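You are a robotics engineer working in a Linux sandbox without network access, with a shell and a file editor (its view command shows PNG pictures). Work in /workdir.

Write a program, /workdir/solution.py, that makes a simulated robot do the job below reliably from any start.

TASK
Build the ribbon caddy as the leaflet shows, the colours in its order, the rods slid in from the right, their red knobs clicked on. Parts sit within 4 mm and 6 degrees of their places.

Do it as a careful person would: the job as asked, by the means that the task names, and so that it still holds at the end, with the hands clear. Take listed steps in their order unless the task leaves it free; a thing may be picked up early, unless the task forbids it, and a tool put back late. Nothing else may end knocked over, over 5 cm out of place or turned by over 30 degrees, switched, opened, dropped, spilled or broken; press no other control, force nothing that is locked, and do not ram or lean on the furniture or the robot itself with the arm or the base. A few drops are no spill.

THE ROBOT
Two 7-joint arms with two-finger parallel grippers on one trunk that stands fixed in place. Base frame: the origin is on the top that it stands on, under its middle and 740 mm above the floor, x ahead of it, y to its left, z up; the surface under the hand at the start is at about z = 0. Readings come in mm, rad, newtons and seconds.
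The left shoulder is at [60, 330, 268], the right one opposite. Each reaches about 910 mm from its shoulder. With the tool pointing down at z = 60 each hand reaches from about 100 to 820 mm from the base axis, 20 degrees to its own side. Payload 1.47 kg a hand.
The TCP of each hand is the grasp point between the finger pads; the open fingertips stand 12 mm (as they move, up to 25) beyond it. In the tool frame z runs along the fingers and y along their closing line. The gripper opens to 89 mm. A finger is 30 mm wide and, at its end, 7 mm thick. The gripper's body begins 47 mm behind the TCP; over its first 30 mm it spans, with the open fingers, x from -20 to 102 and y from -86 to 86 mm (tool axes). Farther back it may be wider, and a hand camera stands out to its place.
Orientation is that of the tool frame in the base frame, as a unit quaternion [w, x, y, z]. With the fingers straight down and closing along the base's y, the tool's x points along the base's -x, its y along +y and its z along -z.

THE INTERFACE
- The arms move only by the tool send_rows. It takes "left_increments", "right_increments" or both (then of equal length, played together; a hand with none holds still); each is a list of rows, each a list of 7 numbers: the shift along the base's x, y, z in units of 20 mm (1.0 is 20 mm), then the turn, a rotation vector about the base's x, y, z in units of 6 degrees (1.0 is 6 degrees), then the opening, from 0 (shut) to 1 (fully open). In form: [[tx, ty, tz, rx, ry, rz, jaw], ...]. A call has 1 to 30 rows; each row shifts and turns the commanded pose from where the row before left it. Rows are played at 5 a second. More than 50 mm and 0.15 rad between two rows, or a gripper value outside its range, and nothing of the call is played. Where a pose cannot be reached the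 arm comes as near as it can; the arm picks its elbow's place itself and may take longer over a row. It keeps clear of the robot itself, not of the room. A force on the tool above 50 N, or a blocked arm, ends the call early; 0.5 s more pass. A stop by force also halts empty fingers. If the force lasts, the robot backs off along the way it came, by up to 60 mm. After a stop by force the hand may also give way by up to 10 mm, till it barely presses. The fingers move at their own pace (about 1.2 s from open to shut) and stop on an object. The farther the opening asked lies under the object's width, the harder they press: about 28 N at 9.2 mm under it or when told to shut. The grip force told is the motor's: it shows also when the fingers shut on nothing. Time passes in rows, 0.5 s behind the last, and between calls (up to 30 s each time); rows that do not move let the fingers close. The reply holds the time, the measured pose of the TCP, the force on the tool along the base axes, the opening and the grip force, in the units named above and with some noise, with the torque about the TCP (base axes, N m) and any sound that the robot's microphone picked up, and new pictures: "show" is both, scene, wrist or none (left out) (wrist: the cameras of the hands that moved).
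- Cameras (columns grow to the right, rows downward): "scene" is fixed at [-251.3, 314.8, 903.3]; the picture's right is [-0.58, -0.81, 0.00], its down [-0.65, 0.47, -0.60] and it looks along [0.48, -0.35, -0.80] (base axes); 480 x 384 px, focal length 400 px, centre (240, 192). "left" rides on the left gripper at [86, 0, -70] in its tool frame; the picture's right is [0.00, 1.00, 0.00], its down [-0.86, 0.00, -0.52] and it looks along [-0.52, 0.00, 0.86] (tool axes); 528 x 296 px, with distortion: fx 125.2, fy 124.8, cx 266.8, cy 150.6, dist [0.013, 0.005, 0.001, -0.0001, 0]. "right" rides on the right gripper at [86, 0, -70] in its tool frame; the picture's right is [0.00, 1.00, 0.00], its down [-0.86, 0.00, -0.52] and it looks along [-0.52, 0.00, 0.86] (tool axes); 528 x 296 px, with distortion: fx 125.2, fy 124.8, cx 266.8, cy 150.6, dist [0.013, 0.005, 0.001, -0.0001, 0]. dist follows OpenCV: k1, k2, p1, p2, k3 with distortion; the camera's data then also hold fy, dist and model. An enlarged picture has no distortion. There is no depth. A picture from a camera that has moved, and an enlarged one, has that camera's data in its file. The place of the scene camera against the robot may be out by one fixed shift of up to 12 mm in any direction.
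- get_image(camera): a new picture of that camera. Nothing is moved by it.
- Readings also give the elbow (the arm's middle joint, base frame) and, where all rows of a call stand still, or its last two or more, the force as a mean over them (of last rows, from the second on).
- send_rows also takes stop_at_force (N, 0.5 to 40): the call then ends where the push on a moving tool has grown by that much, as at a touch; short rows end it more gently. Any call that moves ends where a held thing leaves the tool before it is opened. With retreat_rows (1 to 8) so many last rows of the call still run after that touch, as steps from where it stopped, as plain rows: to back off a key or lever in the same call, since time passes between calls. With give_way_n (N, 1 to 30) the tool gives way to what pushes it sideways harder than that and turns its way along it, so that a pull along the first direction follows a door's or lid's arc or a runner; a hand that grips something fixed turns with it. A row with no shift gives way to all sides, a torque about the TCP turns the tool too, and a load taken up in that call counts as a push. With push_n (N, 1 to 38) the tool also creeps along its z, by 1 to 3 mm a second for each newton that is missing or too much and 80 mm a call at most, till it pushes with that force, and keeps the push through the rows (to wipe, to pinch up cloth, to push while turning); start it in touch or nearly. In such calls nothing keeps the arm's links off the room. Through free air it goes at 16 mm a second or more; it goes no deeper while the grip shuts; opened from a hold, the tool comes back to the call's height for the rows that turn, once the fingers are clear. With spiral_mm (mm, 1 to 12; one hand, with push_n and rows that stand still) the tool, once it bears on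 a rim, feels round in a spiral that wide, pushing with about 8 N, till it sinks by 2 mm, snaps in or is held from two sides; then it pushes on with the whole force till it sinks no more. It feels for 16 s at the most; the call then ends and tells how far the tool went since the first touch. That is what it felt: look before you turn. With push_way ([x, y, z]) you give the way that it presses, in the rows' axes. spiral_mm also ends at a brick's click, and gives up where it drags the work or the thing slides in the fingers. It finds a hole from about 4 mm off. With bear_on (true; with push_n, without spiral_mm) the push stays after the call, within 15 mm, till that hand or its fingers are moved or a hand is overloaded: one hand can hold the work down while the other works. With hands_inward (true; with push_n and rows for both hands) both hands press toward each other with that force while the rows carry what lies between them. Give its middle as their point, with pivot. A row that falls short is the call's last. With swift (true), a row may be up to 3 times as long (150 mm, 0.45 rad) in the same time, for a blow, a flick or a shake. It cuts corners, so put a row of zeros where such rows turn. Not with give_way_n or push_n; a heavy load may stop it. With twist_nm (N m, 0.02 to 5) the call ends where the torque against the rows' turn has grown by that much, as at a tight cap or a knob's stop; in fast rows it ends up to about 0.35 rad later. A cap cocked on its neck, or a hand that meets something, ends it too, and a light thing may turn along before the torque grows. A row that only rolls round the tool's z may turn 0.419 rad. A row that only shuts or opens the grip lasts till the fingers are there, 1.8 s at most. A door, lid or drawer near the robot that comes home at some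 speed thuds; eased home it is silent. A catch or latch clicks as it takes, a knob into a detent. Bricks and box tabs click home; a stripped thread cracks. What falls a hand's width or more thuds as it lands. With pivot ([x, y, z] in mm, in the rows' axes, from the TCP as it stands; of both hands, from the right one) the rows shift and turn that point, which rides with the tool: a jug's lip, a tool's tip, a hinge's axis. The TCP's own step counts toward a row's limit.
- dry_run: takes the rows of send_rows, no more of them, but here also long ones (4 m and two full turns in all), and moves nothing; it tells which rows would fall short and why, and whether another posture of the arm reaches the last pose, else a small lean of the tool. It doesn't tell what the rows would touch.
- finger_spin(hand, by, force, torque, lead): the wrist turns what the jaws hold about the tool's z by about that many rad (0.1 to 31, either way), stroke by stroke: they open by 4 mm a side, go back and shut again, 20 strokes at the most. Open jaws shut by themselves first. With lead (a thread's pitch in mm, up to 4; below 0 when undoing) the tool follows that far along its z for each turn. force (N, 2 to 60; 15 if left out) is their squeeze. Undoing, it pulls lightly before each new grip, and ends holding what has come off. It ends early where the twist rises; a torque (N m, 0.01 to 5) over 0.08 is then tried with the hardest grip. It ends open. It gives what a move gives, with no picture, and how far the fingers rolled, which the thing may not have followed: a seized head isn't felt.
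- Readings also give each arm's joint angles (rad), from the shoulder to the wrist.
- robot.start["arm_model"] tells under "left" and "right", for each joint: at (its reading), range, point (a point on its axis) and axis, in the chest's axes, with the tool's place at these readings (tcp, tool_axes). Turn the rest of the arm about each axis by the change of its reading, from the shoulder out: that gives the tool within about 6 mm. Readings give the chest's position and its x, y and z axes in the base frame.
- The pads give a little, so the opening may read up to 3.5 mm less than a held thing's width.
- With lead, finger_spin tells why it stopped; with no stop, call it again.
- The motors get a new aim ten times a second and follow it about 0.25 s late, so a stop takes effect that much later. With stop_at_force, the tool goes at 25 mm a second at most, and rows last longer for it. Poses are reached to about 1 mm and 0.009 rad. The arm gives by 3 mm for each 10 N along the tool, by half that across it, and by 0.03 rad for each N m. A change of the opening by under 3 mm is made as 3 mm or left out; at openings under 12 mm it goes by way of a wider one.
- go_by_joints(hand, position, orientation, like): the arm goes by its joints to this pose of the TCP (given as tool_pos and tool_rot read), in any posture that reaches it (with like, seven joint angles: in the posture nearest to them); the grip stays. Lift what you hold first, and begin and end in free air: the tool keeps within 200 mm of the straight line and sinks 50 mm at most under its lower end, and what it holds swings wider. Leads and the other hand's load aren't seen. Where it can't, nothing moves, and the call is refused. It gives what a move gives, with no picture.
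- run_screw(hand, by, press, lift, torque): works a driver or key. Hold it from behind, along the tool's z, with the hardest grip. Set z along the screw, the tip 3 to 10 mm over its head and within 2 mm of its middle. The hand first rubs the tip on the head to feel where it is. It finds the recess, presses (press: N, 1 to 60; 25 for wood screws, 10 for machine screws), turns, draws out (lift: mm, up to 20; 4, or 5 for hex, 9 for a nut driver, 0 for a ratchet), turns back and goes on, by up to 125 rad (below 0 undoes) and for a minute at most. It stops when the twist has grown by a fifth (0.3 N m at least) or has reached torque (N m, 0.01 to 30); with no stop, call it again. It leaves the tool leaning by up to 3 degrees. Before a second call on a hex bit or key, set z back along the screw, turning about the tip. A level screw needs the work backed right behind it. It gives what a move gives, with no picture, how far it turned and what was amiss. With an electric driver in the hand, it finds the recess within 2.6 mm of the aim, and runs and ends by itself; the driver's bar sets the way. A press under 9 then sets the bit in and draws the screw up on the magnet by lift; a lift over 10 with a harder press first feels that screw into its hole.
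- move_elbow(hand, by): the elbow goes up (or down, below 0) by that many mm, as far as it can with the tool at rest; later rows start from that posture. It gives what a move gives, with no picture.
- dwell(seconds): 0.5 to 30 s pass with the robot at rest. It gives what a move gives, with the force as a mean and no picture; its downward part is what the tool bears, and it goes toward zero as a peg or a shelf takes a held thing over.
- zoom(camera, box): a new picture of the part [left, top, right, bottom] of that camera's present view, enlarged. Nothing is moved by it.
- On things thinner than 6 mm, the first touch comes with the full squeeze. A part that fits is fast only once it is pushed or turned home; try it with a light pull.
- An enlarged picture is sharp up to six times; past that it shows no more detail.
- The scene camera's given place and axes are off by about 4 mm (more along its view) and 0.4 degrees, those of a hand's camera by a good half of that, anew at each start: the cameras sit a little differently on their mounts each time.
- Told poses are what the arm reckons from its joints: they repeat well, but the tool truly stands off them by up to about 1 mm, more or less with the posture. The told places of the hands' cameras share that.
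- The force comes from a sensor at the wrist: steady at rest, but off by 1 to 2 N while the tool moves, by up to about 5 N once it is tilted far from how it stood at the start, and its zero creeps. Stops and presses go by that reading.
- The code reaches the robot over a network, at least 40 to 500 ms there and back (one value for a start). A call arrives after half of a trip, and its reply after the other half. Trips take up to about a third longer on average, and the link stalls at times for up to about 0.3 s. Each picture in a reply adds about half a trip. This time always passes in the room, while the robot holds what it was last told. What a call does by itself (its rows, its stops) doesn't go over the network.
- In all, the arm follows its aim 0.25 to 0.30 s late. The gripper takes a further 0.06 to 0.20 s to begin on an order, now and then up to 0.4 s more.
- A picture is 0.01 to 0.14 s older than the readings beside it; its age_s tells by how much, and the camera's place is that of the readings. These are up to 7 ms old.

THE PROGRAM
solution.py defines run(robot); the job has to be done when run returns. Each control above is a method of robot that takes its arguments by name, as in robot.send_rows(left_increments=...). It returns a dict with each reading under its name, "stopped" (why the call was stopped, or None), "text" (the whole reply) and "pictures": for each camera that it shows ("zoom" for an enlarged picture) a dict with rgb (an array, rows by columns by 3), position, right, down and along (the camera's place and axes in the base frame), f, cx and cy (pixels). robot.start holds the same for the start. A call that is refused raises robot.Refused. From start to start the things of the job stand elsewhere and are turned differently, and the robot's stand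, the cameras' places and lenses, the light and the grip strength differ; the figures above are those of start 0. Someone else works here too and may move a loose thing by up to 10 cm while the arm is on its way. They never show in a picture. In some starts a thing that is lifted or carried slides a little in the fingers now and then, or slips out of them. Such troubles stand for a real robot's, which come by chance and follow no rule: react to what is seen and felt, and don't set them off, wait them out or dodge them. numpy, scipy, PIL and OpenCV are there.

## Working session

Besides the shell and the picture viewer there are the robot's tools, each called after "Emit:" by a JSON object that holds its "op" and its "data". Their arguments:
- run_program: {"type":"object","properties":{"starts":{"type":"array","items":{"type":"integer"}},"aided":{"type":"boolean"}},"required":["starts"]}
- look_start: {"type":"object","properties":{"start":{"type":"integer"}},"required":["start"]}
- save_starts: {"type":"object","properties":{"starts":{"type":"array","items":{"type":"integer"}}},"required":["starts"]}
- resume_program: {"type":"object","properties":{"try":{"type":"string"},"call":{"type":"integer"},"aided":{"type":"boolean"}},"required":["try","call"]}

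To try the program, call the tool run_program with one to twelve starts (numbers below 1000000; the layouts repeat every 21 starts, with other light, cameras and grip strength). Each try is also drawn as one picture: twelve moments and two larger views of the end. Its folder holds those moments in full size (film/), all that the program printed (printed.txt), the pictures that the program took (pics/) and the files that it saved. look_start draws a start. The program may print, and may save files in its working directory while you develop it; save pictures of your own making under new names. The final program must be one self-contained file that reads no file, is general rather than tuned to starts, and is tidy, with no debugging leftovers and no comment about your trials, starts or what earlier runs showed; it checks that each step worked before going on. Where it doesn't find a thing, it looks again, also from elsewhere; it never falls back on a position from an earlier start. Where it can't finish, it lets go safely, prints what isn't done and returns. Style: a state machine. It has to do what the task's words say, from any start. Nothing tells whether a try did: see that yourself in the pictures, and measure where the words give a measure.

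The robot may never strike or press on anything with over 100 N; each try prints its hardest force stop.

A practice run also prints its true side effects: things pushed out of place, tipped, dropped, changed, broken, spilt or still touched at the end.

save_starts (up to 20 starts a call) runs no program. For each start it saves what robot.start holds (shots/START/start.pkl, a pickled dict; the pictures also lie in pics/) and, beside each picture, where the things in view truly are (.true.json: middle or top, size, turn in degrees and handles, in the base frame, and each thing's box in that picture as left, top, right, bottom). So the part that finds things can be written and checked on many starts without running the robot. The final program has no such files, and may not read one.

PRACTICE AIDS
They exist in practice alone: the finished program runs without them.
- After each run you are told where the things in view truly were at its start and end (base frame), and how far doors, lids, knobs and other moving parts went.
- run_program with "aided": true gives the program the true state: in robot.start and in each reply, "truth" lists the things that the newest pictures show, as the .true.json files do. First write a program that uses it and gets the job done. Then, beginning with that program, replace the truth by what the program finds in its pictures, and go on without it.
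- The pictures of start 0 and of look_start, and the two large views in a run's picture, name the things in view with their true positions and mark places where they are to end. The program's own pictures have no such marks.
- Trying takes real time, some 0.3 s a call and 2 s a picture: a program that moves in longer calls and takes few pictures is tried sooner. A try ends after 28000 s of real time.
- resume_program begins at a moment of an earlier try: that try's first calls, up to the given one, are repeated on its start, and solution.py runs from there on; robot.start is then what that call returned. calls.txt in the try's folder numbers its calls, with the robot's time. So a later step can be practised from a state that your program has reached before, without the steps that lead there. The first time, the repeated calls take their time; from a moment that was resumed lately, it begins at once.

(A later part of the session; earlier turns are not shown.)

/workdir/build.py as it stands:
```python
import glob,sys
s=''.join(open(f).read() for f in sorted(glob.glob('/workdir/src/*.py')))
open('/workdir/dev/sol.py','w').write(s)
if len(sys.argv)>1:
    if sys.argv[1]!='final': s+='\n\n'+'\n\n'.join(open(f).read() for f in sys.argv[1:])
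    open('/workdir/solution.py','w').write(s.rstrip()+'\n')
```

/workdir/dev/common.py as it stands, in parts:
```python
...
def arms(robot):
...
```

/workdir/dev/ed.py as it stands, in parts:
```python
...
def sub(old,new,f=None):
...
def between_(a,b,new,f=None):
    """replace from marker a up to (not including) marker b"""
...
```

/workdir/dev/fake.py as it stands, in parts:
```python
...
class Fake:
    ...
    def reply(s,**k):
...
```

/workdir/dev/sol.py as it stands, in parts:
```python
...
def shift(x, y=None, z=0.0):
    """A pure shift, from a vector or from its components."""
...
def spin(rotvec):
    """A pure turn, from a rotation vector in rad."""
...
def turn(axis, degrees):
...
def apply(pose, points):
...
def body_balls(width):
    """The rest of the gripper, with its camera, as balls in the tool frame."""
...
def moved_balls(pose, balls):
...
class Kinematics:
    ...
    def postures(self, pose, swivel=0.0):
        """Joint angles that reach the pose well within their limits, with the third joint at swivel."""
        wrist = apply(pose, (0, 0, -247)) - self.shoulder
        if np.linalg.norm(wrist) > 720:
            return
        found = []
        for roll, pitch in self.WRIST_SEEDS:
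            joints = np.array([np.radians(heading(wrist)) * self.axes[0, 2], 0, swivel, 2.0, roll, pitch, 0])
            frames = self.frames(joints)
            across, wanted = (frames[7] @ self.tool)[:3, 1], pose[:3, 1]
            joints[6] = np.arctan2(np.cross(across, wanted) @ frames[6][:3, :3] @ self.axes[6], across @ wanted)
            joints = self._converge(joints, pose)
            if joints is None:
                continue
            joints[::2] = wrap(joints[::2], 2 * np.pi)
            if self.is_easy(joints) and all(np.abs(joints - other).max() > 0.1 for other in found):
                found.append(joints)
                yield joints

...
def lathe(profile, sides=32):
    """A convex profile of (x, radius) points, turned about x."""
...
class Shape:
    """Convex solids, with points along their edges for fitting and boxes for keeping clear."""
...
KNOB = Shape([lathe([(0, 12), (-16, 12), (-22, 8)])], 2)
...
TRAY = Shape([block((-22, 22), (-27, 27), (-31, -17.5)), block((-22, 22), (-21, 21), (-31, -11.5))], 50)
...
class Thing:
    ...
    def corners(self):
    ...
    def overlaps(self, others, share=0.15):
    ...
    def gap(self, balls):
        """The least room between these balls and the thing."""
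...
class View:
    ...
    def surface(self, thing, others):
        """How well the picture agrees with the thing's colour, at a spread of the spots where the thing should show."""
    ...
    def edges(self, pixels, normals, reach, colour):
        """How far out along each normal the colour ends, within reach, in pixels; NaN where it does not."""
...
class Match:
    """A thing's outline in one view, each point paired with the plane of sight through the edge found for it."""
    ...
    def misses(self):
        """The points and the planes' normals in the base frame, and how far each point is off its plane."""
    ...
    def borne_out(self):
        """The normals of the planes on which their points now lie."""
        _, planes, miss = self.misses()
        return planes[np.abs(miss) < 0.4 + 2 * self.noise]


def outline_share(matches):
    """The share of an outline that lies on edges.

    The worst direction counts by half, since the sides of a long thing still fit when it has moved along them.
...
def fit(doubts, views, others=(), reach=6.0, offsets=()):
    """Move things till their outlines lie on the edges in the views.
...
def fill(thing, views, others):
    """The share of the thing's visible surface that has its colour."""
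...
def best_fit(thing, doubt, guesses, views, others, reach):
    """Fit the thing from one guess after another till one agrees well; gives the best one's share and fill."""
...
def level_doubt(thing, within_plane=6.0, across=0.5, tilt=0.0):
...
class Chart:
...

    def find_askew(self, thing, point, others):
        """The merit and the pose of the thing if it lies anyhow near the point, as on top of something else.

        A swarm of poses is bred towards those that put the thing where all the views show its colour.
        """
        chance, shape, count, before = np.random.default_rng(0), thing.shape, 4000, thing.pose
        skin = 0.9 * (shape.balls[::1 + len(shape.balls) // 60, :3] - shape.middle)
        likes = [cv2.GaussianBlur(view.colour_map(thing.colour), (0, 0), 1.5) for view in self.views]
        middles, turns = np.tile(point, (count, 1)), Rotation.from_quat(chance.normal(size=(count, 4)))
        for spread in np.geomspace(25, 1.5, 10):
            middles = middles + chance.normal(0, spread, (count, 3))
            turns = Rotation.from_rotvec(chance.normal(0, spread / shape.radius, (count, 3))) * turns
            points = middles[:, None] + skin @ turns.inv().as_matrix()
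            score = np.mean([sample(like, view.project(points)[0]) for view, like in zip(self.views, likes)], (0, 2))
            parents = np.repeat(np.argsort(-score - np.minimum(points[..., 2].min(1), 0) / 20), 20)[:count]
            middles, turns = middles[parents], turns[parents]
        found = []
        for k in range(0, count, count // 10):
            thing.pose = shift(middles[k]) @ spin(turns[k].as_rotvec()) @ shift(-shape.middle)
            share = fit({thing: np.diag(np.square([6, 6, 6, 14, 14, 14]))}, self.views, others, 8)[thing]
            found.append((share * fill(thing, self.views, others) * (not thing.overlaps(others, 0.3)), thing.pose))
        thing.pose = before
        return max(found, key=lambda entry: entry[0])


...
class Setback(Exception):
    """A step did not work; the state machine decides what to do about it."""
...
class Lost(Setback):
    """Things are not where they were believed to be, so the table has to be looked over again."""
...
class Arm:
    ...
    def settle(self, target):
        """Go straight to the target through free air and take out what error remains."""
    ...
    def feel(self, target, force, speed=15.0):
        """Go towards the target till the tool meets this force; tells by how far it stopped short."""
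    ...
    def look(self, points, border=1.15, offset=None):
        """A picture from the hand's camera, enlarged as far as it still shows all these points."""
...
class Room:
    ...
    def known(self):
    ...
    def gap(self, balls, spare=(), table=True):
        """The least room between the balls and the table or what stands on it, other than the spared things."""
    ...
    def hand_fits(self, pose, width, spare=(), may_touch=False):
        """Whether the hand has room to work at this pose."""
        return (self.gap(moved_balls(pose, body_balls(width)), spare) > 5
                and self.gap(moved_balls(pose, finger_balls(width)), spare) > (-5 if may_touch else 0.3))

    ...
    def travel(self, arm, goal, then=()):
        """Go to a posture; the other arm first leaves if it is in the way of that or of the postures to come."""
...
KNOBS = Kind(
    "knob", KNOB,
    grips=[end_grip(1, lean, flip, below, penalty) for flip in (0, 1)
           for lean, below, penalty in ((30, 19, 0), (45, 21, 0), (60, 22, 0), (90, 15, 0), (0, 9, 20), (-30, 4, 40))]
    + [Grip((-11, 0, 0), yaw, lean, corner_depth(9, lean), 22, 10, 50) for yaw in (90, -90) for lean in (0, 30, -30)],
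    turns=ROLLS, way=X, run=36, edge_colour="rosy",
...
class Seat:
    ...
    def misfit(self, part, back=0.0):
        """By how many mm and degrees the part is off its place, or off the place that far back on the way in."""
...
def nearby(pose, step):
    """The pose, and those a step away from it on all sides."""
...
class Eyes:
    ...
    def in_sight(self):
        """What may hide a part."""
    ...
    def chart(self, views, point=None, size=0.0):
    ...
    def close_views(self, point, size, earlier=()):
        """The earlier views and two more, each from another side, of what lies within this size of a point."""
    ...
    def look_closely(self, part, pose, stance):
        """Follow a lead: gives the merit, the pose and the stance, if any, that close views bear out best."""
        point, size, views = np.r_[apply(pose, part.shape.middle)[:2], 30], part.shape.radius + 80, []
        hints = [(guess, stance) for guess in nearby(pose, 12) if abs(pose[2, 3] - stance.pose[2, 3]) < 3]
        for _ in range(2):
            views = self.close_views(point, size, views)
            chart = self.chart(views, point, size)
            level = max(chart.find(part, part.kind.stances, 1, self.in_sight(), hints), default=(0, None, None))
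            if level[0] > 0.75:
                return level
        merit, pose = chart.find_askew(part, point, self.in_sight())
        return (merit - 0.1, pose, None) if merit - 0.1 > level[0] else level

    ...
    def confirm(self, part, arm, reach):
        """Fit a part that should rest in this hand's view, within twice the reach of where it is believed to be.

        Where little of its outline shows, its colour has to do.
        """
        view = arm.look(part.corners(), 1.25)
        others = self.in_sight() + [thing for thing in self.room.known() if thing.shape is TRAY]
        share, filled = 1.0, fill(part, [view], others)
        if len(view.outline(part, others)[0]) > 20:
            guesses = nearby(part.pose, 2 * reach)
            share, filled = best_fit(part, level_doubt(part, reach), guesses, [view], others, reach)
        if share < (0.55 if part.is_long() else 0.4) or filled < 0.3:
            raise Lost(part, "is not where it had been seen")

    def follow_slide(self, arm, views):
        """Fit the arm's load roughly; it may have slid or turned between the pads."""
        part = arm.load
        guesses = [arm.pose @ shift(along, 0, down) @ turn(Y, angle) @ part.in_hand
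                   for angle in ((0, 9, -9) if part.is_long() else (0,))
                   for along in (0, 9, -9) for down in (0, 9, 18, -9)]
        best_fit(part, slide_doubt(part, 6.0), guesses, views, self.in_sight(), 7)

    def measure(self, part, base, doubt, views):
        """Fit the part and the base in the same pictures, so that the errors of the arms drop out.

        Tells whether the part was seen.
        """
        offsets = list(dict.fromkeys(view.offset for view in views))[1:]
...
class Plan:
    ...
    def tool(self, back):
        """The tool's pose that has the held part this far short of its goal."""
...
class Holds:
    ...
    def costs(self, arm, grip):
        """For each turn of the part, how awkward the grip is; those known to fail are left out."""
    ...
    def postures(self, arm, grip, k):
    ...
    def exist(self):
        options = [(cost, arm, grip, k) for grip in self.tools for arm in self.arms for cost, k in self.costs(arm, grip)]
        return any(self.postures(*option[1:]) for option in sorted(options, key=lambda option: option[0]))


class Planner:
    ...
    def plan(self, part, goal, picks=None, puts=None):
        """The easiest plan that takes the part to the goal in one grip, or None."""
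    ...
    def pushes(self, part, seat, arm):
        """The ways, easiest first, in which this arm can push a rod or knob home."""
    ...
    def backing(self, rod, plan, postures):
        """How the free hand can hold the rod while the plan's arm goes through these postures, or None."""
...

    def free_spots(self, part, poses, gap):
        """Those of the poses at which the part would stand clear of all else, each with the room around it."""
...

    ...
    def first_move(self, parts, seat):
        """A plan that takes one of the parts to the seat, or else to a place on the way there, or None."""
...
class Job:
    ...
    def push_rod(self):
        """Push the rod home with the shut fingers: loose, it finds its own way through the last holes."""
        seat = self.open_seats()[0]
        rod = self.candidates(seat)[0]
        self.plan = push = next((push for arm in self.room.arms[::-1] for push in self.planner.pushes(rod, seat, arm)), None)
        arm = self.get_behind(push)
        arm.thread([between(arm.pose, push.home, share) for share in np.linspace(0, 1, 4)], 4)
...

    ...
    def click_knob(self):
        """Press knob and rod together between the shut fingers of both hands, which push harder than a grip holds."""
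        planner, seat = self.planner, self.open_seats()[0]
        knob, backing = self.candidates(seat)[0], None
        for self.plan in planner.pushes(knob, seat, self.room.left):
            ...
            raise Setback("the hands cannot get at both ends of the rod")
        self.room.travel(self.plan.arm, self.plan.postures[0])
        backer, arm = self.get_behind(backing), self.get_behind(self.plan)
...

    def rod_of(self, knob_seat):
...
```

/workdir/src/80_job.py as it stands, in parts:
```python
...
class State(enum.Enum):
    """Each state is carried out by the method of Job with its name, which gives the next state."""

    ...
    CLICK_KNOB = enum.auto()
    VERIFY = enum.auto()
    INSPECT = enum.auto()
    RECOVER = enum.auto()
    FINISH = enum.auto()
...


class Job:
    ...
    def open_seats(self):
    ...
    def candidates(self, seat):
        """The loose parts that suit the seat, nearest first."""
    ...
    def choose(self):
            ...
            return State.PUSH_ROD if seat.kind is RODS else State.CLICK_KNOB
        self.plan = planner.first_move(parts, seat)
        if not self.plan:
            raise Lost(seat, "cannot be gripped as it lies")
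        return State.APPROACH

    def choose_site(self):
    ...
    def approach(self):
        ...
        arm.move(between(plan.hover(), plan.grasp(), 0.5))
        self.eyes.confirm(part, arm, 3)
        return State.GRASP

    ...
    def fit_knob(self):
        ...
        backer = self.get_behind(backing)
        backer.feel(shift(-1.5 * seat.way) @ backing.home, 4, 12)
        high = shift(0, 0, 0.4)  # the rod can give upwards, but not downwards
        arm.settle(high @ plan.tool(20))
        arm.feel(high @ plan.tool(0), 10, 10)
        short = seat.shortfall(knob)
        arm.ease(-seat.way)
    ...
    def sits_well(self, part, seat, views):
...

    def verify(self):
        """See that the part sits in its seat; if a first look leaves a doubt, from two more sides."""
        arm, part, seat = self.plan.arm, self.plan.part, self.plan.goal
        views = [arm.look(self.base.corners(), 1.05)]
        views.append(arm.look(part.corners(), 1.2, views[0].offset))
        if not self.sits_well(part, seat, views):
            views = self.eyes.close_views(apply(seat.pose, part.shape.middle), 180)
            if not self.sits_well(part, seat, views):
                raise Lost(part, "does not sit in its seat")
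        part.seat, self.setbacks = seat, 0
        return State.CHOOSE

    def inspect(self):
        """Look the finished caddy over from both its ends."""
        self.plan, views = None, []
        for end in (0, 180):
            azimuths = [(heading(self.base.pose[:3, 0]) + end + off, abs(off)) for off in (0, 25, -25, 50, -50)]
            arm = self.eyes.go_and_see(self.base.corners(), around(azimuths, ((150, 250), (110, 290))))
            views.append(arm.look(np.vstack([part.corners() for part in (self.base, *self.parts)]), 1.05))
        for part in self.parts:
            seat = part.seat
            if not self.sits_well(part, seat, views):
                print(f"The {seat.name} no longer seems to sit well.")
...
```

```bash
cd /workdir && cat src/50_arm.py src/30_shapes.py; cat dev/trace.py
```

```text
# ---------------------------------------------------------------------------
# The robot: readings, moves and pictures
# ---------------------------------------------------------------------------

CARRY_HEIGHT = 108.0


def hover_over(tool, rise, backwards=0.5):
    """Where the open fingers come from and go back to: higher by rise, in the plane of their pads."""
    closing = tool[:3, 1]
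    way = Z - closing * closing[2] - backwards * tool[:3, 2]
    return shift(way * rise / way[2]) @ tool


class Setback(Exception):
    """A step did not work; the state machine decides what to do about it."""

    blame = 12.0  # what it adds to the cost of trying the step in the same way again


class OutOfReach(Setback):
    """An arm could not get to where it was sent."""

    blame = 80.0

    def __init__(self, arm):
        super().__init__(f"the {arm.side} hand could not reach its aim")


class Refusal(Setback):
    """The robot refused a call and did not move."""


class Lost(Setback):
    """Things are not where they were believed to be, so the table has to be looked over again."""

    def __init__(self, what, how):
        super().__init__(f"the {what.name} {how}")


class Arm:
    """One arm with its gripper and its camera."""

    def __init__(self, robot, side):
        start = robot.start
        self.robot, self.side = robot, side
        self.kinematics = Kinematics(start["arm_model"][side], np.round(start["chest position"]))
        self.outward = np.sign(self.kinematics.shoulder[1])
        x, y, _ = self.kinematics.shoulder + (280, self.outward * 280, 0)
        self.parked = next(self.kinematics.postures(tool_down(x, y, 360, self.outward * 90)))
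        self.other = None
        self.load = None
        self.clicked = False
        self._read(start)
        self.opening = self.width
        self.lens = start["pictures"][side]
        self.picture_size = np.array(self.lens["rgb"].shape[1::-1], float)
        self.told_mount = inverse(self.pose) @ camera_pose(self.lens)
        self.mount = Offset(Offset.MOUNT)
        self.table_tint = TABLE_TINT

    def _read(self, reply):
        w, x, y, z = reply[self.side + "_tool_rot"]
        self.pose = shift(reply[self.side + "_tool_pos"])
        self.pose[:3, :3] = Rotation.from_quat([x, y, z, w]).as_matrix()
        self.joints = np.array(reply[self.side + "_joint angles"])
        self.width = reply[self.side + "_width"]
        self.force = np.array(reply[self.side + "_contact_force"])
        self.moment = np.array(reply[self.side + "_moment"])
        if self.load:
            self.load.pose = self.pose @ self.load.in_hand

    def call(self, control, **arguments):
        """Use a control of the robot and take the readings of both arms from its reply."""
        try:
            reply = getattr(self.robot, control)(**arguments)
        except self.robot.Refused as refusal:
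            raise Refusal(f"{control} was refused: {refusal}") from refusal
        self._read(reply)
        self.other._read(reply)
        self.clicked |= bool(re.search(r"heard:.*(snap|click)", reply["text"]))
        for arm in (self, self.other):
            if arm.load and arm.width < arm.load.grip.width - 5:
                part, arm.load = arm.load, None
                raise Lost(part, "slipped out of the fingers")
        return reply

    def gripper(self):
        return Thing("gripper", gripper_shape(round(self.width)), pose=self.pose)

    def rest(self, seconds=0.5):
        return self.call("dwell", seconds=seconds)

    def rows(self, start, end, speed):
        """Equal rows along the straight line between two poses."""
        way, rotvec = place(end) - place(start), rotvec_between(start, end)
        count = int(np.clip(np.ceil(max(np.linalg.norm(way) / (speed / 5), np.linalg.norm(rotvec) / 0.06)), 1, 28))
        return [[*(way / count / 20).tolist(), *(np.degrees(rotvec) / count / 6).tolist(), self._jaw()]] * count

    def still_rows(self, count):
        return [[0.0] * 6 + [self._jaw()]] * count

    def _jaw(self):
        return float(np.clip(self.opening / FULL_OPENING, 0, 1))

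    def play(self, rows, **options):
        return self.call("send_rows", **{self.side + "_increments": rows}, **options)

    def glide(self, target, speed=100.0, **options):
        """Go straight to the target; tells why the move was stopped, or None."""
        return self.play(self.rows(self.pose, target, speed) + self.still_rows(2), **options)["stopped"]

    def move(self, target, speed=100.0):
        """Go straight to the target through free air."""
        for _ in range(2):
            stopped = self.glide(target, speed)
            if stopped:
                raise Setback(stopped)
            if distance(self.pose, target) < 3 and angle_between(self.pose, target) < 2:
                return
        raise OutOfReach(self)

    def settle(self, target):
        """Go straight to the target through free air and take out what error remains."""
        self.move(target, 60.0)
        for _ in range(3):
            if distance(self.pose, target) < 0.3 and angle_between(self.pose, target) < 0.15:
                return
            self.glide(between(self.pose, target, 0.7))

    def feel(self, target, force, speed=15.0):
        """Go towards the target till the tool meets this force; tells by how far it stopped short."""
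        way = unit(place(target) - place(self.pose))
        reply = self.play(self.rows(self.pose, target, speed) + self.still_rows(2), stop_at_force=force)
        if "out of reach" in reply["text"]:
            raise OutOfReach(self)
        return float((place(target) - place(self.pose)) @ way)

    def thread(self, poses, force):
        """Follow poses from the first, where the tool stands, unless it meets this force; tells if it got through."""
        for start, end in itertools.pairwise(poses):
            start = shift(0.5 * (place(self.pose) - place(start))) @ start
            if self.play(self.rows(start, end, 20.0) + self.still_rows(1), stop_at_force=force)["stopped"]:
                return False
        return True

    def press_against_other(self, way, most):
        """Push this way, giving to sideways forces while the other hand stands its ground, till there is a click."""
        other, stand, unloaded = self.other, self.other.pose, self.force
        for _ in range(25):
            force = self.force - unloaded
            if self.clicked or -force @ way > most:
                return
            steps = {self: 2.5 * way + 0.2 * (force - way * (force @ way)), other: place(stand) - place(other.pose)}
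            self.call("send_rows", **{arm.side + "_increments": arm.rows(np.eye(4), shift(step), 100.0)
                                      + arm.still_rows(4) for arm, step in steps.items()})

    def ease(self, way):
        """Give way to the push that the tool feels along this way."""
        give = 0.4 * np.clip(self.force @ way - 1, 0, 35)
        self.play(self.rows(np.eye(4), shift(give * way), 40.0) + self.still_rows(2))

    def withdraw(self, way):
        """Back off this way from what the shut fingers push, then rise clear."""
        self.ease(way)
        self.move(shift(10 * way) @ self.pose, 40.0)
        self.move(hover_over(self.pose, 80))

    def let_go(self, pose):
        """Leave the load where it now rests, at this pose, and rise clear of it."""
        part, self.load = self.load, None
        part.pose = pose
        self.set_opening(part.grip.width + 5)
        self.move(hover_over(self.pose, CARRY_HEIGHT - part.lowest()))

    def get_clear(self):
        """Rise from among the things on the table, with the load if there is one and with nothing else."""
        rise = CARRY_HEIGHT - (self.load.lowest() if self.load else self.pose[2, 3] - 30)
        if rise < 5:
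            return
        if not self.load and self.opening < self.width - 3:
            self.set_opening(self.width + 6)
        top = shift(0, 0, rise) @ self.pose if self.load else hover_over(self.pose, rise)
        try:
            self.move(top, 50.0)
        except OutOfReach:
            self.move(shift(0.5 * rise * unit((place(top) - self.kinematics.shoulder) * (1, 1, 0))) @ top, 50.0)

    def search(self, way):
        """Feel round for the opening that the load has missed, and press it in."""
        self.play(self.still_rows(10), push_n=6, push_way=way.tolist(), spiral_mm=2.5)
        self.ease(-way)

    def set_opening(self, width):
        self.opening = width
        self.play(self.still_rows(4))

    def swing(self, joints, piece=1.3):
        """Go to a posture along the straight line between joint angles; in shorter pieces where one is refused."""
        pieces = int(np.abs(joints - self.joints)[:6].max() / piece) + 1 + (piece < 1)
        for posture in np.linspace(self.joints, joints, pieces + 1)[1:]:
            pose = self.kinematics.tool_pose(posture)
            x, y, z, w = Rotation.from_matrix(pose[:3, :3]).as_quat().tolist()
            try:
                stopped = self.call("go_by_joints", hand=self.side, position=place(pose).tolist(),
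                                    orientation=[w, x, y, z], like=posture.tolist())["stopped"]
            except Refusal:
                if piece > 0.2:
                    self.swing(posture, piece / 3)
                else:
                    self.move(pose)
            else:
                if stopped:
                    raise Setback(stopped)

    def pixels(self, points, pose):
        """Roughly where the hand's camera would show these points, with the tool at this pose."""
        local = apply(inverse(pose @ self.told_mount), np.atleast_2d(points))
        return self.lens["f"] * local[:, :2] / np.maximum(local[:, 2:], 10) + (self.lens["cx"], self.lens["cy"])

    def look(self, points, border=1.15, offset=None):
        """A picture from the hand's camera, enlarged as far as it still shows all these points."""
        pixels, size = self.pixels(points, self.pose), self.picture_size
        low, high = np.clip(pixels.min(0), 0, size), np.clip(pixels.max(0), 0, size)
        half = size / 2 * np.clip(border * ((high - low) / size).max(), 1 / 6, 0.9)
        middle = np.clip((low + high) / 2, half, size - half)
        try:
            reply = self.robot.zoom(camera=self.side, box=np.r_[middle - half, middle + half].tolist())
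        except self.robot.Refused as refusal:
            raise Refusal(f"zoom was refused: {refusal}") from refusal
        return View(reply["pictures"]["zoom"], self, offset)


# ---------------------------------------------------------------------------
# Shapes: unions of convex solids
# ---------------------------------------------------------------------------

def block(xs, ys, zs):
    return np.array(list(itertools.product(xs, ys, zs)), float)


def plate(outline, half):
    """A convex outline of (y, z) points, given thickness along x."""
    return np.array([(x, y, z) for y, z in outline for x in (-half, half)], float)


def lathe(profile, sides=32):
    """A convex profile of (x, radius) points, turned about x."""
    angles = np.linspace(0, 2 * np.pi, sides, endpoint=False)
    return np.array([(x, radius * np.cos(a), radius * np.sin(a)) for x, radius in profile for a in angles])


class Shape:
    """Convex solids, with points along their edges for fitting and boxes for keeping clear."""

    def __init__(self, solids, spacing=4.0, hub=0.0, most=100):
        """Within the radius hub about the x axis, the surface does not have the colour of the rest. No edge gets
        more points than most, so that the ends of a long thing count as well as its sides."""
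        self.hub = hub
        self.corners = np.vstack(solids)
        self.low, self.high = self.corners.min(0), self.corners.max(0)
        self.middle = (self.low + self.high) / 2
        self.radius = np.linalg.norm(self.corners - self.middle, axis=1).max()
        self.boxes = np.array([(solid.min(0), solid.max(0)) for solid in solids])
        self.planes, edges = [], []
        for solid in solids:
            hull = ConvexHull(solid)
            self.planes.append(np.unique(hull.equations.round(6), axis=0))
            edges += self._edge_points(hull, spacing, most)
        self.points, self.tangents, self.first_faces, self.second_faces = np.array(edges).transpose(1, 0, 2)
        spread = self.points[np.unique((self.points / 12).round(), axis=0, return_index=True)[1]]
        scatter = np.random.default_rng(0).uniform(self.low, self.high, (2000, 3))
        self.inner = scatter[self.holds(scatter)][:250]
        self.balls = np.c_[spread, np.full(len(spread), 3.0)]

    @staticmethod
    def _edge_points(hull, spacing, most):
        edges = []
        for face, neighbours in enumerate(hull.neighbors):
            for corner, neighbour in enumerate(neighbours):
                normals = hull.equations[[face, neighbour], :3]
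                if face < neighbour and normals[0] @ normals[1] < 0.99999:
                    start, end = hull.points[np.delete(hull.simplices[face], corner)]
                    count = np.clip(round(np.linalg.norm(end - start) / spacing), 1, most)
                    edges += [(start + (end - start) * (k + 0.5) / count, unit(end - start), *normals)
                              for k in range(count)]
        return edges

    def hit(self, eye, points):
        """At what share of the way from the eye to each point the line of sight enters the shape, or infinity."""
        rays = points - eye
        share = np.full(len(points), np.inf)
        near = np.linalg.norm(np.cross(unit(rays), self.middle - eye), axis=1) < self.radius
        for planes in self.planes if near.any() else ():
            slope = rays[near] @ planes[:, :3].T + 1e-12
            cross = -(planes[:, :3] @ eye + planes[:, 3]) / slope
            enter, leave = np.where(slope < 0, cross, 0).max(1), np.where(slope > 0, cross, np.inf).min(1)
            share[near] = np.minimum(share[near], np.where(enter < leave, enter, np.inf))
        return share

    def holds(self, points):
        """Which points lie inside the shape."""
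        return np.any([(points @ planes[:, :3].T + planes[:, 3] <= 0).all(-1) for planes in self.planes], axis=0)

    def gaps(self, points):
        """How far each point is at least from the nearest solid, below zero inside one."""
        beyond = np.maximum(self.boxes[:, 0] - points[:, None], points[:, None] - self.boxes[:, 1])
        from_boxes = np.linalg.norm(np.maximum(beyond, 0), axis=2) + np.minimum(beyond.max(2), 0)
        from_faces = np.transpose([(points @ planes[:, :3].T + planes[:, 3]).max(1) for planes in self.planes])
        return np.maximum(from_boxes, from_faces).min(1)


@functools.cache
def gripper_shape(width):
    """What the gripper hides from a camera, a little enlarged, in the tool frame."""
    tip, inner = fingertip(width), width / 2 - 1.5
    solids = [np.vstack([block((-24, 33), (-54, 54), (-46,)), block((-45, 45), (-54, 54), (-290,))])]
    for side in (-1, 1):
        solids += [block((-18, 18), (side * inner, side * (inner + 10)), (tip + 1.5, tip - 42)),
                   block((-13, 13), (side * inner, side * (inner + 17)), (tip - 7, tip - 42)),
                   np.vstack([block((-18, 18), (side * inner, side * (inner + 20)), (tip - 39,)),
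                              block((-18, 18), (side * 5, side * (58 + 0.37 * width)), (tip - 70,))])]
    return Shape(solids + [block((74, 114), (-18, 18), (-105, -82))], 500)


def panel_solids():
    arch = ((68.2, 31), (62, 54), (50, 64), (18, 68))
    tab = ((72, 0), (74, 2), (74.4, 30.2), (73, 31.7))
    ear = ((85.6, 20), (85.6, 30.2), (87, 31.7), (94, 31.7), (94, 20))
    solids = [plate([(side * y, z) for y, z in half for side in (-1, 1)], 6) for half in (arch, tab)]
    for side in (-1, 1):
        solids += [block((-6, 6), (side * 70, side * 94), (12.3, 24)), plate([(side * y, z) for y, z in ear], 6)]
    return solids


# Each part is drawn as it sits in the caddy: x to the right, y to the back, z up.
ROW = 39.0
BASE = Shape([block((-133, 133), (-95, 95), (4, 24))]
             + [block((-93, 93), (row - half, row + half), (23, top))
                for row in (-ROW, ROW) for half, top in ((27, 34), (21, 40))], 6)
PANEL = Shape(panel_solids(), 3)
REEL = Shape([lathe([(-11, 27), (-9, 27)], 48), lathe([(-10, 25), (10, 25)], 48), lathe([(9, 27), (11, 27)], 48)],
             hub=18)
ROD = Shape([lathe([(-245, 3), (-238, 5), (1, 5)], 24), lathe([(0, 12), (15, 12), (20, 9)], 24)], 3, most=24)
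KNOB = Shape([lathe([(0, 12), (-16, 12), (-22, 8)])], 2)
BAR = Shape([block((-128, 128), (-5, 5), (8, 24))]
            + [block(xs, (-5, 5), (0, 9)) for xs in ((-128, -115.7), (-102.3, 102.3), (115.7, 128))], 1.5, most=20)

# What else stands on the table. A holder is drawn about the part that lies in it.
TRAY = Shape([block((-22, 22), (-27, 27), (-31, -17.5)), block((-22, 22), (-21, 21), (-31, -11.5))], 50)
PANEL_RACK = Shape([block((-24, 24), (-54, 54), (-6, 12))], 50)
ROD_RACK = Shape([block((-196, -26), (-28, 28), (-17, 6))], 50)
LEAFLET = Shape([np.vstack([block((-5, 230), (-230, 230), (0,)), block((155, 230), (-230, 230), (280,))])], 500)
COLUMN = Shape([lathe([(0, 66), (16, 66)], 16), lathe([(0, 54), (320, 54)], 16)], 500)
POST = Shape([lathe([(0, 56), (125, 60)], 16)], 500)
BEYOND_TABLE = Shape([block((-300, 900), (-400, 400), (0, 300))], 500)
WALL = Shape([block((0, 300), (-1200, 1200), (0, 1200))], 5000)


class Thing:
    """Something of known shape and colour, with the pose where it is believed to be."""

    carrier = None  # what it is so closely fitted into that its outline tells where that is

    def __init__(self, name, shape, colour=None, pose=None):
        self.name, self.shape, self.pose = name, shape, pose
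        self.colour = self.edge_colour = colour

    def corners(self):
        return apply(self.pose, block(*zip(self.shape.low, self.shape.high)))

    def middle(self):
        return apply(self.pose, self.shape.middle)

    def lowest(self):
        return apply(self.pose, self.shape.corners)[:, 2].min()

    def hit(self, eye, points):
        back = inverse(self.pose)
        return self.shape.hit(apply(back, eye), apply(back, points))

    def holds(self, points):
        return self.shape.holds(apply(inverse(self.pose), points))

    def overlaps(self, others, share=0.15):
        inner = apply(self.pose, self.shape.inner)
        return any(other.holds(inner).mean() > share for other in others)

    def gap(self, balls):
        """The least room between these balls and the thing."""
        return float((self.shape.gaps(apply(inverse(self.pose), balls[:, :3])) - balls[:, 3]).min())


import pickle,time,os,sys,traceback,io
np.set_printoptions(precision=2,suppress=True,linewidth=200)
CFG=eval(open('/workdir/dev/cfg.txt').read())
LOG=open('log.txt','w',buffering=1);N=[0];CALLS=[0];LAST={}
def log(*a): print(*a,file=LOG)
def tw(T): return np.r_[T[:3,3],np.degrees(rotvec_between(np.eye(4),T))]
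def dbg(view,things,others,name):
    k=2;im=cv2.resize(view.rgb[...,::-1],None,fx=k,fy=k,interpolation=cv2.INTER_CUBIC)
    for t in things:
        P,px,n,sc=view.outline(t,[o for o in others if o is not t])
        if not len(P): continue
        out=view.edges(px,n,np.maximum(2/sc,2),t.edge_colour)
        for p,o,s in zip(px,out,sc):
            c=(255,0,255) if np.isnan(o) else (0,255,0) if abs(o*s)<0.3+0.5*s else (0,0,255)
            cv2.circle(im,tuple(np.round(((p+.5)*k-.5)*16).astype(int)),18,c,-1,cv2.LINE_AA,4)
    N[0]+=1;cv2.imwrite('d%03d.jpg'%N[0],im)
    pickle.dump(dict(tint=view.arm.table_tint,grippers=[(a.width,g.pose) for a,g in zip((view.arm,view.arm.other),view.grippers)],rgb=view.rgb,camera=view.camera,f=view.focal,c=view.centre,things=[(t.name,t.colour,t.pose) for t in things]),open('d%03d.pkl'%N[0],'wb'))
    return N[0]
class Spy:
    def __init__(s,r): s.r=r;s.start=r.start;s.Refused=r.Refused
    def __getattr__(s,n):
        def f(**k):
            try: r=getattr(s.r,n)(**k)
            except s.Refused as e:
                log("   REFUSED",n,e,k.get("like") and np.array(k["like"]));raise
            CALLS[0]+=1
            if r.get('truth'): LAST['truth']=r['truth']
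            if 'time_s' in r: LAST['t']=r['time_s']
            odd=[l for l in r['text'].split('\n') if l and not l.startswith(('time_s','left_','right_','chest','left joints','right joints','every row','stopped in row'))] if n!='zoom' else []
            st=r['stopped'] if r['stopped'] and 'as much as was asked' not in r['stopped'] else ''
            if odd or st: log('   TEXT',CALLS[0],n,st,odd)
            return r
        return f
def wrapm(cls,name,after):
    old=getattr(cls,name)
    def f(self,*a,**k):
        g=after(self,*a,**k);next(g)
        try: r=old(self,*a,**k)
        except Exception as e:
            try: g.send(e)
            except StopIteration: pass
            raise
        try: g.send(r)
        except StopIteration: pass
        return r
    setattr(cls,name,f)
def t_feel(a,target,force,*x,**k):
    r=yield
    log('   feel',a.side,force,'N short',r if isinstance(r,Exception) else round(r,1),'off',tw(inverse(target)@a.pose),'F',a.force,'w',a.width)
wrapm(Arm,'feel',t_feel)
_fit=fit
def fit(doubts,views,*a,**k):
    r=_fit(doubts,views,*a,**k);LAST['fit']=r;return r
def t_look(a,*x,**k):
    LAST['view']=yield
wrapm(Arm,'look',t_look)
_bf=best_fit
def best_fit(*a):
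    LAST['bf']=_bf(*a);return LAST['bf']
def t_confirm(e,part,*x,**k):
    old=part.pose;LAST['bf']=(-1,-1);r=yield
    log('   confirm',part.name,'%.2f fill %.2f'%LAST['bf'],tw(inverse(old)@part.pose),'d',dbg(LAST['view'],[part],e.in_sight(),''))
wrapm(Eyes,'confirm',t_confirm)
def t_measure(e,part,base,doubt,views,*x,**k):
    op,ob=part.pose,base.pose;r=yield
    r=LAST['fit']
    log('   measure base %.2f'%r.get(base,-1),tw(inverse(ob)@base.pose),'part %.2f fill %.2f'%(r.get(part,-1),fill(part,views,e.in_sight())),tw(inverse(op)@part.pose),'rel',place(inverse(base.pose)@part.pose),'d',[dbg(v,[base,part],e.in_sight(),'') for v in views])
wrapm(Eyes,'measure',t_measure)
def t_cfind(c,t,st,*x,**k):
    shape,colour=t.shape,t.name;r=yield
    if not isinstance(r,Exception): log('   find',colour,len(c.views),' | '.join('%.2f %s s%d'%(m,apply(p,shape.middle).round(),t.kind.stances.index(q)) for m,p,q in r))
wrapm(Chart,'find',t_cfind)
def t_slide(e,arm,views):
    old=arm.load.pose;t0=time.process_time();r=yield
    if time.process_time()-t0>1.5: log('   slide search cpu %.0f'%(time.process_time()-t0),tw(inverse(old)@arm.load.pose))
wrapm(Eyes,'follow_slide',t_slide)
G=globals()
class P(pickle.Pickler):
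    def persistent_id(s,o):
        if isinstance(o,Spy): return 'robot'
        if isinstance(o,(Kind,Shape)) or (isinstance(o,type) and G.get(o.__name__) is o and o is not Rotation):
            for k,v in G.items():
                if v is o: return k
        if isinstance(o,Grip):
            for k,v in G.items():
                if isinstance(v,Kind) and o in v.grips: return '%s.grips[%d]'%(k,v.grips.index(o))
        if isinstance(o,State): return 'State.'+o.name
def restore(f,robot):
    class U(pickle.Unpickler):
        def persistent_load(s,p): return robot if p=='robot' else eval(p,G)
    return U(open(f,'rb')).load()
def run(robot):
    robot=Spy(robot)
    if robot.start['time_s']>1:
        job,state,CALLS[0]=min((restore('/workdir/runs/'+f,robot) for f in CFG['resume'].split()),key=lambda r:sum(np.abs(a.joints-robot.start[a.side+'_joint angles']).sum() for a in r[0].room.arms))
        for a in job.room.arms: a._read(robot.start)
        CALLS[0]=CFG.get('call',CALLS[0])
    else:
        job,state=Job(robot),State.SURVEY
        if CFG.get('seats'): job.seats=[job.seats[i] for i in CFG['seats']]
    if 'hook' in G: hook(job,robot)
    n0=len(job.open_seats())
    while state is not State.DONE:
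        if state.name in CFG.get('dump',('CHOOSE','FIND_PARTS','RECOVER','CLICK_KNOB','PUSH_ROD','ALIGN')):
            v=job.eyes.views
            if state.name not in('FIND_PARTS','RECOVER'): job.eyes.views=[]
            try: P(open('s%04d_%s.pkl'%(CALLS[0],state.name),'wb')).dump((job,state,CALLS[0]))
            except Exception as e: log('nodump',e)
            job.eyes.views=v
        if state.name==CFG.get('stop') or n0-len(job.open_seats())>=CFG.get('more',99): break
        t0=time.process_time();log('[%d %.0fs] %s'%(CALLS[0],LAST.get('t',0),state.name));sb=job.setback
        new=job.step(state)
        if job.setback is not sb: log('  !!',state.name,job.setback)
        if time.process_time()-t0>5: log('   cpu %.0f'%(time.process_time()-t0))
        p=job.plan
        if new is State.APPROACH:
            log('  PLAN',p.part.name,p.part.middle().round(),'->',getattr(p.goal,'name','spot'),place(p.goal.pose).round(),p.arm.side,'grip',p.part.kind.grips.index(p.grip),'slant %.0f/%.0f'%(slant(p.grasp()),slant(p.goal.pose@p.last_turn@p.grip.pose)),p.pick_postures[-1],p.put_postures[-1])
        if state is State.VERIFY and p and LAST.get('truth') and p.part.pose is not None:
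            t=min(LAST['truth'],key=lambda t:np.linalg.norm(t['centre']-p.part.middle()));log('   truth',t['name'],t['centre']-p.part.middle(),t['yaw'],t['tilt'])
        if state is State.FIND_PARTS and not os.path.exists('layout.pkl'): pickle.dump(((job.eyes.low[1]+job.eyes.high[1])/2,[(t.kind.name,t.colour,t.pose) for t in [job.base]+job.parts]),open('layout.pkl','wb'))
        state=new
    log('END',CALLS[0],LAST.get('t'),'missing',[s.name for s in job.open_seats()])

_li=Lost.__init__
Lost.__init__=lambda s,p,*h: _li(s,p,*h) if h else Setback.__init__(s,p)
```

```bash
cd /workdir && cp -r src /tmp/src_bak6 && cat dev/ed.py && cat > /tmp/e1.py <<'EOF'
exec(open('/workdir/dev/ed.py').read())
sub("KNOB = Shape([lathe([(0, 12), (-16, 12), (-22, 8)])], 2)","KNOB = Shape([lathe([(0, 11), (-1, 12), (-16.5, 12), (-22, 8)])], 2)")
sub('''        return planes[np.abs(miss) < 0.4 + 2 * self.noise]
''','''        return planes[np.abs(miss) < 0.4 + 2 * self.noise]

    def closeness(self):
        """From 0 to 1: how exactly the outline lies on edges."""
        return np.maximum(1 - np.abs(self.misses()[2]), 0).sum() / max(len(self.expected), 20)
''')
sub('''        Where little of its outline shows, its colour has to do.
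        """
        view = arm.look(part.corners(), 1.25)
        others = self.in_sight() + [thing for thing in self.room.known() if thing.shape is TRAY]
        share, filled = 1.0, fill(part, [view], others)
''','''        Where little of its outline shows, its colour has to do. Gives the view.
        """
        view = arm.look(part.corners(), 1.25)
        others = self.in_sight() + [thing for thing in self.room.known() if thing.shape is TRAY]
        if len(view.surface(part, others)) < 10:
            return view
        share, filled = 1.0, fill(part, [view], others)
''')
sub('''            raise Lost(part, "is not where it had been seen")

    def follow_slide''','''            raise Lost(part, "is not where it had been seen")
        return view

    def tell_ends(self, knob, view):
        """Make sure that a knob does not lie end for end; only a close view shows which end has the bevel."""
        found = []
        for guess in (knob.pose, knob.pose @ shift(2 * KNOB.middle) @ turn(Z, 180)):
            knob.pose = guess
            fit({knob: level_doubt(knob, 3)}, [view], self.in_sight(), 3)
            found.append((Match(view, knob, self.in_sight(), 1.5).closeness(), knob.pose))
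        if found[1][0] > found[0][0] + 0.06:
            raise Setback("the knob lies the other way round")
        knob.pose = found[0][1]

    def follow_slide''')
sub('''        self.eyes.confirm(part, arm, 3)
        return State.GRASP''','''        view = self.eyes.confirm(part, arm, 3)
        if part.kind is KNOBS:
            self.eyes.tell_ends(part, view)
        return State.GRASP''')
sub("merit, pose = chart.find_askew(part, point, self.in_sight())","merit, pose = chart.find_askew(part, pose, point, self.in_sight())")
sub('''    def find_askew(self, thing, point, others):
        """The merit and the pose of the thing if it lies anyhow near the point, as on top of something else.

        A swarm of poses is bred towards those that put the thing where all the views show its colour.
''','''    def find_askew(self, thing, hint, point, others):
        """The merit and the pose of the thing if it lies anyhow near the point, as on top of something else.

        A swarm of poses is bred towards those that put the thing where all the views show its colour. It has to do
        clearly better than the pose that is given as a hint.
''')
sub('''        found = []
        for k in range(0, count, count // 10):
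            thing.pose = shift(middles[k]) @ spin(turns[k].as_rotvec()) @ shift(-shape.middle)
            share = fit({thing: np.diag(np.square([6, 6, 6, 14, 14, 14]))}, self.views, others, 8)[thing]
            found.append((share * fill(thing, self.views, others) * (not thing.overlaps(others, 0.3)), thing.pose))
''','''        found, rivals = [], [other for other in others if other is not thing]
        for guess in [hint, *(shift(middles[k]) @ spin(turns[k].as_rotvec()) @ shift(-shape.middle)
                              for k in range(0, count, count // 10))]:
            thing.pose = guess
            share = fit({thing: np.diag(np.square([6, 6, 6, 14, 14, 14]))}, self.views, others, 8)[thing]
            merit = share * fill(thing, self.views, others) + 0.1 * (guess is hint)
            found.append((merit * (not thing.overlaps(rivals, 0.3)), thing.pose))
''')
sub('''        return (self.gap(moved_balls(pose, body_balls(width)), spare) > 5
''','''        return (self.gap(moved_balls(pose, body_balls(width)), spare) > (2 if may_touch else 5)
''')
sub('''        backer.feel(shift(-1.5 * seat.way) @ backing.home, 4, 12)
        arm.clicked = False
''','''        backer.feel(shift(-1.5 * seat.way) @ backing.home, 4, 12)
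''')
sub('''        arm.settle(high @ plan.tool(20))
''','''        arm.settle(high @ plan.tool(20))
        arm.clicked = False
''')
sub('''    VERIFY = enum.auto()
''','''    VERIFY = enum.auto()
    REVIEW = enum.auto()
''')
between_('''    def verify(self):''','''    def inspect(self):''','''    def verify(self):
        """See from the hand that put it there that the part sits in its seat."""
        arm, part, seat = self.plan.arm, self.plan.part, self.plan.goal
        views = [arm.look(self.base.corners(), 1.05)]
        views.append(arm.look(part.corners(), 1.2, views[0].offset))
        if not self.sits_well(part, seat, views):
            return State.REVIEW
        part.seat, self.setbacks = seat, 0
        return State.CHOOSE

    def review(self):
        """Look from two more sides at a part that may or may not sit in its seat."""
        eyes, base, seat = self.eyes, self.base, self.open_seats()[0]
        part = self.candidates(seat)[0]
        views = eyes.close_views(apply(seat.pose, part.shape.middle), 180)
        best_fit(base, level_doubt(base), nearby(base.pose, 12), views, eyes.in_sight(), 7)
        if not self.sits_well(part, seat, views):
            raise Lost(part, "does not sit in its seat")
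        part.seat, self.setbacks = seat, 0
        return State.CHOOSE

''')
sub('''        self.plan = planner.first_move(parts, seat)
        if not self.plan:
''','''        self.plan = planner.first_move(parts, seat)
        if max(seat.misfit(parts[0])) < 6 and (self.setbacks % 2 or not self.plan):
            return State.REVIEW
        if not self.plan:
''')
EOF
python3 /tmp/e1.py && grep -n "def verify" -A32 src/80_job.py
```

```text
import glob
def sub(old,new,f=None):
    fs=[g for g in ([f] if f else glob.glob('/workdir/src/*.py')) if old in open(g).read()]
    assert len(fs)==1 and open(fs[0]).read().count(old)==1,('NOT UNIQUE/FOUND',fs,old[:80])
    s=open(fs[0]).read();open(fs[0],'w').write(s.replace(old,new))
def between_(a,b,new,f=None):
    """replace from marker a up to (not including) marker b"""
    fs=[g for g in ([f] if f else glob.glob('/workdir/src/*.py')) if a in open(g).read()]
    assert len(fs)==1 and open(fs[0]).read().count(a)==1,('NOT UNIQUE/FOUND',fs,a)
    s=open(fs[0]).read();i=s.index(a);j=s.index(b,i+1) if b else len(s);open(fs[0],'w').write(s[:i]+new+s[j:])
341:    def verify(self):
342-        """See from the hand that put it there that the part sits in its seat."""
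343-        arm, part, seat = self.plan.arm, self.plan.part, self.plan.goal
344-        views = [arm.look(self.base.corners(), 1.05)]
345-        views.append(arm.look(part.corners(), 1.2, views[0].offset))
346-        if not self.sits_well(part, seat, views):
347-            return State.REVIEW
348-        part.seat, self.setbacks = seat, 0
349-        return State.CHOOSE
350-
351-    def review(self):
352-        """Look from two more sides at a part that may or may not sit in its seat."""
353-        eyes, base, seat = self.eyes, self.base, self.open_seats()[0]
354-        part = self.candidates(seat)[0]
355-        views = eyes.close_views(apply(seat.pose, part.shape.middle), 180)
356-        best_fit(base, level_doubt(base), nearby(base.pose, 12), views, eyes.in_sight(), 7)
357-        if not self.sits_well(part, seat, views):
358-            raise Lost(part, "does not sit in its seat")
359-        part.seat, self.setbacks = seat, 0
360-        return State.CHOOSE
361-
362-    def inspect(self):
363-        """Look the finished caddy over from both its ends."""
364-        self.plan, views = None, []
365-        for end in (0, 180):
366-            azimuths = [(heading(self.base.pose[:3, 0]) + end + off, abs(off)) for off in (0, 25, -25, 50, -50)]
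367-            arm = self.eyes.go_and_see(self.base.corners(), around(azimuths, ((150, 250), (110, 290))))
368-            views.append(arm.look(np.vstack([part.corners() for part in (self.base, *self.parts)]), 1.05))
369-        for part in self.parts:
370-            seat = part.seat
371-            if not self.sits_well(part, seat, views):
372-                print(f"The {seat.name} no longer seems to sit well.")
373-            part.seat = seat
```

```bash
cd /workdir && cat > /tmp/e2.py <<'EOF'
exec(open('/workdir/dev/ed.py').read())
sub('''            merit = share * fill(thing, self.views, others) + 0.1 * (guess is hint)
            found.append((merit * (not thing.overlaps(rivals, 0.3)), thing.pose))
        thing.pose = before
        return max(found, key=lambda entry: entry[0])
''','''            found.append((share * fill(thing, self.views, others) * (not thing.overlaps(rivals, 0.3)), thing.pose))
        thing.pose = before
        return max(found, key=lambda entry: entry[0] + 0.1 * (entry is found[0]))
''')
sub('''        self.moment = np.array(reply[self.side + "_moment"])
''','')
between_('''        planner, seat = self.planner, self.open_seats()[0]
        knob, backing''','''        self.room.travel(self.plan.arm, self.plan.postures[0])''','''        seat = self.open_seats()[0]
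        knob = self.candidates(seat)[0]
        self.plan, backing = self.planner.pinch(knob, seat, self.rod_of(seat))
''')
sub('''    def free_spots(self''','''    def pinch(self, knob, seat, rod):
        """How the left hand can push the knob while the right one holds its rod: a push for each."""
        for push in self.pushes(knob, seat, self.room.left):
            backing = self.backing(rod, push, push.postures)
            if backing:
                return push, backing
        raise Setback("the hands cannot get at both ends of the rod")

    def free_spots(self''')
EOF
python3 /tmp/e2.py && python3 build.py && awk 'length>120 {print FILENAME": "FNR": "length}' src/*.py; grep -n moment dev/*.py | head -3; ls runs/037_start33/s0774* runs/037_start53/s1157* runs/037_start26/s082*
```

```text
src/70_plan.py: 77: 121
src/80_job.py: 271: 125
dev/e1.py:21:    print(R.glide(shift(0,0,20)@G,20));r=R.rest(1);print(R.force-f0,R.moment,R.width)
dev/e1.py:22:    print(R.glide(shift(0,0,100)@G,50));r=R.rest(1);print(R.force-f0,R.moment,R.width)
dev/e1.py:26:    r=R.rest(1);print(R.force-f0,R.moment,R.width)
runs/037_start26/s0820_CHOOSE.pkl
runs/037_start26/s0820_RECOVER.pkl
runs/037_start33/s0774_CHOOSE.pkl
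runs/037_start33/s0774_RECOVER.pkl
runs/037_start53/s1157_FIND_PARTS.pkl
```

```bash
cd /workdir && cat > /tmp/e3.py <<'EOF'
exec(open('/workdir/dev/ed.py').read())
sub('''        options = [(cost, arm, grip, k) for grip in self.tools for arm in self.arms for cost, k in self.costs(arm, grip)]
''','''        options = [(cost, arm, grip, k)
                   for grip in self.tools for arm in self.arms for cost, k in self.costs(arm, grip)]
''')
sub('''        self.plan = push = next((push for arm in self.room.arms[::-1] for push in self.planner.pushes(rod, seat, arm)), None)
''','''        pushes = (push for arm in self.room.arms[::-1] for push in self.planner.pushes(rod, seat, arm))
        self.plan = push = next(pushes, None)
''')
EOF
python3 /tmp/e3.py && python3 build.py && echo "dict(more=2,resume='037_start33/s0774_CHOOSE.pkl 037_start53/s1157_FIND_PARTS.pkl 037_start26/s0820_CHOOSE.pkl')" > dev/cfg.txt && python3 build.py dev/trace.py
```

```text
(no output)
```

Emit:
{"op": "resume_program", "data": {"try": "037_start33", "call": 774, "aided": true}}

```text
start 33: the program ran to its end; ended at 1669 s after 99 calls; force stops 0; side effects: none; picture: runs/042_start33/film.png
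truly, at the start (base frame, mm): caddy base middle [234.0, -26.0, 20.0], turned 130.0 degrees; end panel middle [283.0, -237.0, 40.0], turned 7.0 degrees; slotted bar middle [425.0, 255.0, 12.0], turned -85.0 degrees; end panel middle [288.0, -285.0, 40.0], turned 7.0 degrees; slotted bar middle [483.0, 256.0, 12.0], turned -95.0 degrees; satin ribbon reel middle [333.0, 313.0, 31.0], turned -172.0 degrees; satin ribbon reel middle [209.0, 273.0, 31.0], turned 160.0 degrees; satin ribbon reel middle [346.0, 226.0, 31.0], turned -172.0 degrees; satin ribbon reel middle [239.0, 355.0, 31.0], turned 160.0 degrees; satin ribbon reel middle [321.0, 400.0, 31.0], turned -172.0 degrees; satin ribbon reel middle [194.0, 231.0, 31.0], turned 160.0 degrees; satin ribbon reel middle [340.0, 269.0, 31.0], turned -172.0 degrees; satin ribbon reel middle [224.0, 314.0, 31.0], turned 160.0 degrees; satin ribbon reel middle [327.0, 357.0, 31.0], turned -172.0 degrees; satin ribbon reel middle [179.0, 190.0, 31.0], turned 160.0 degrees; reel rod middle [426.0, -270.0, 17.0], turned -180.0 degrees
truly, at the end (base frame, mm): caddy base middle [282.0, 8.0, 20.0], turned -91.0 degrees; end panel middle [283.0, 117.0, 46.0], turned -1.0 degrees; slotted bar middle [360.0, 7.0, 44.0], turned -91.0 degrees; end panel middle [281.0, -101.0, 46.0], turned 179.0 degrees; slotted bar middle [483.0, 256.0, 12.0], turned -95.0 degrees; satin ribbon reel middle [244.0, 84.0, 51.0], turned -1.0 degrees; satin ribbon reel middle [243.0, 47.0, 51.0], turned -1.0 degrees; satin ribbon reel middle [243.0, 8.0, 51.0], turned 179.0 degrees; satin ribbon reel middle [243.0, -30.0, 51.0], turned -1.0 degrees; satin ribbon reel middle [242.0, -68.0, 51.0], turned 179.0 degrees; satin ribbon reel middle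 [322.0, 83.0, 51.0], turned -1.0 degrees; satin ribbon reel middle [322.0, 46.0, 51.0], turned 179.0 degrees; satin ribbon reel middle [321.0, 9.0, 51.0], turned -1.0 degrees; satin ribbon reel middle [321.0, -31.0, 51.0], turned 0.0 degrees; satin ribbon reel middle [321.0, -69.0, 51.0], turned -1.0 degrees; reel rod middle [321.0, 4.0, 52.0], turned 179.0 degrees
APPROACH: the knob lies the other way round
```

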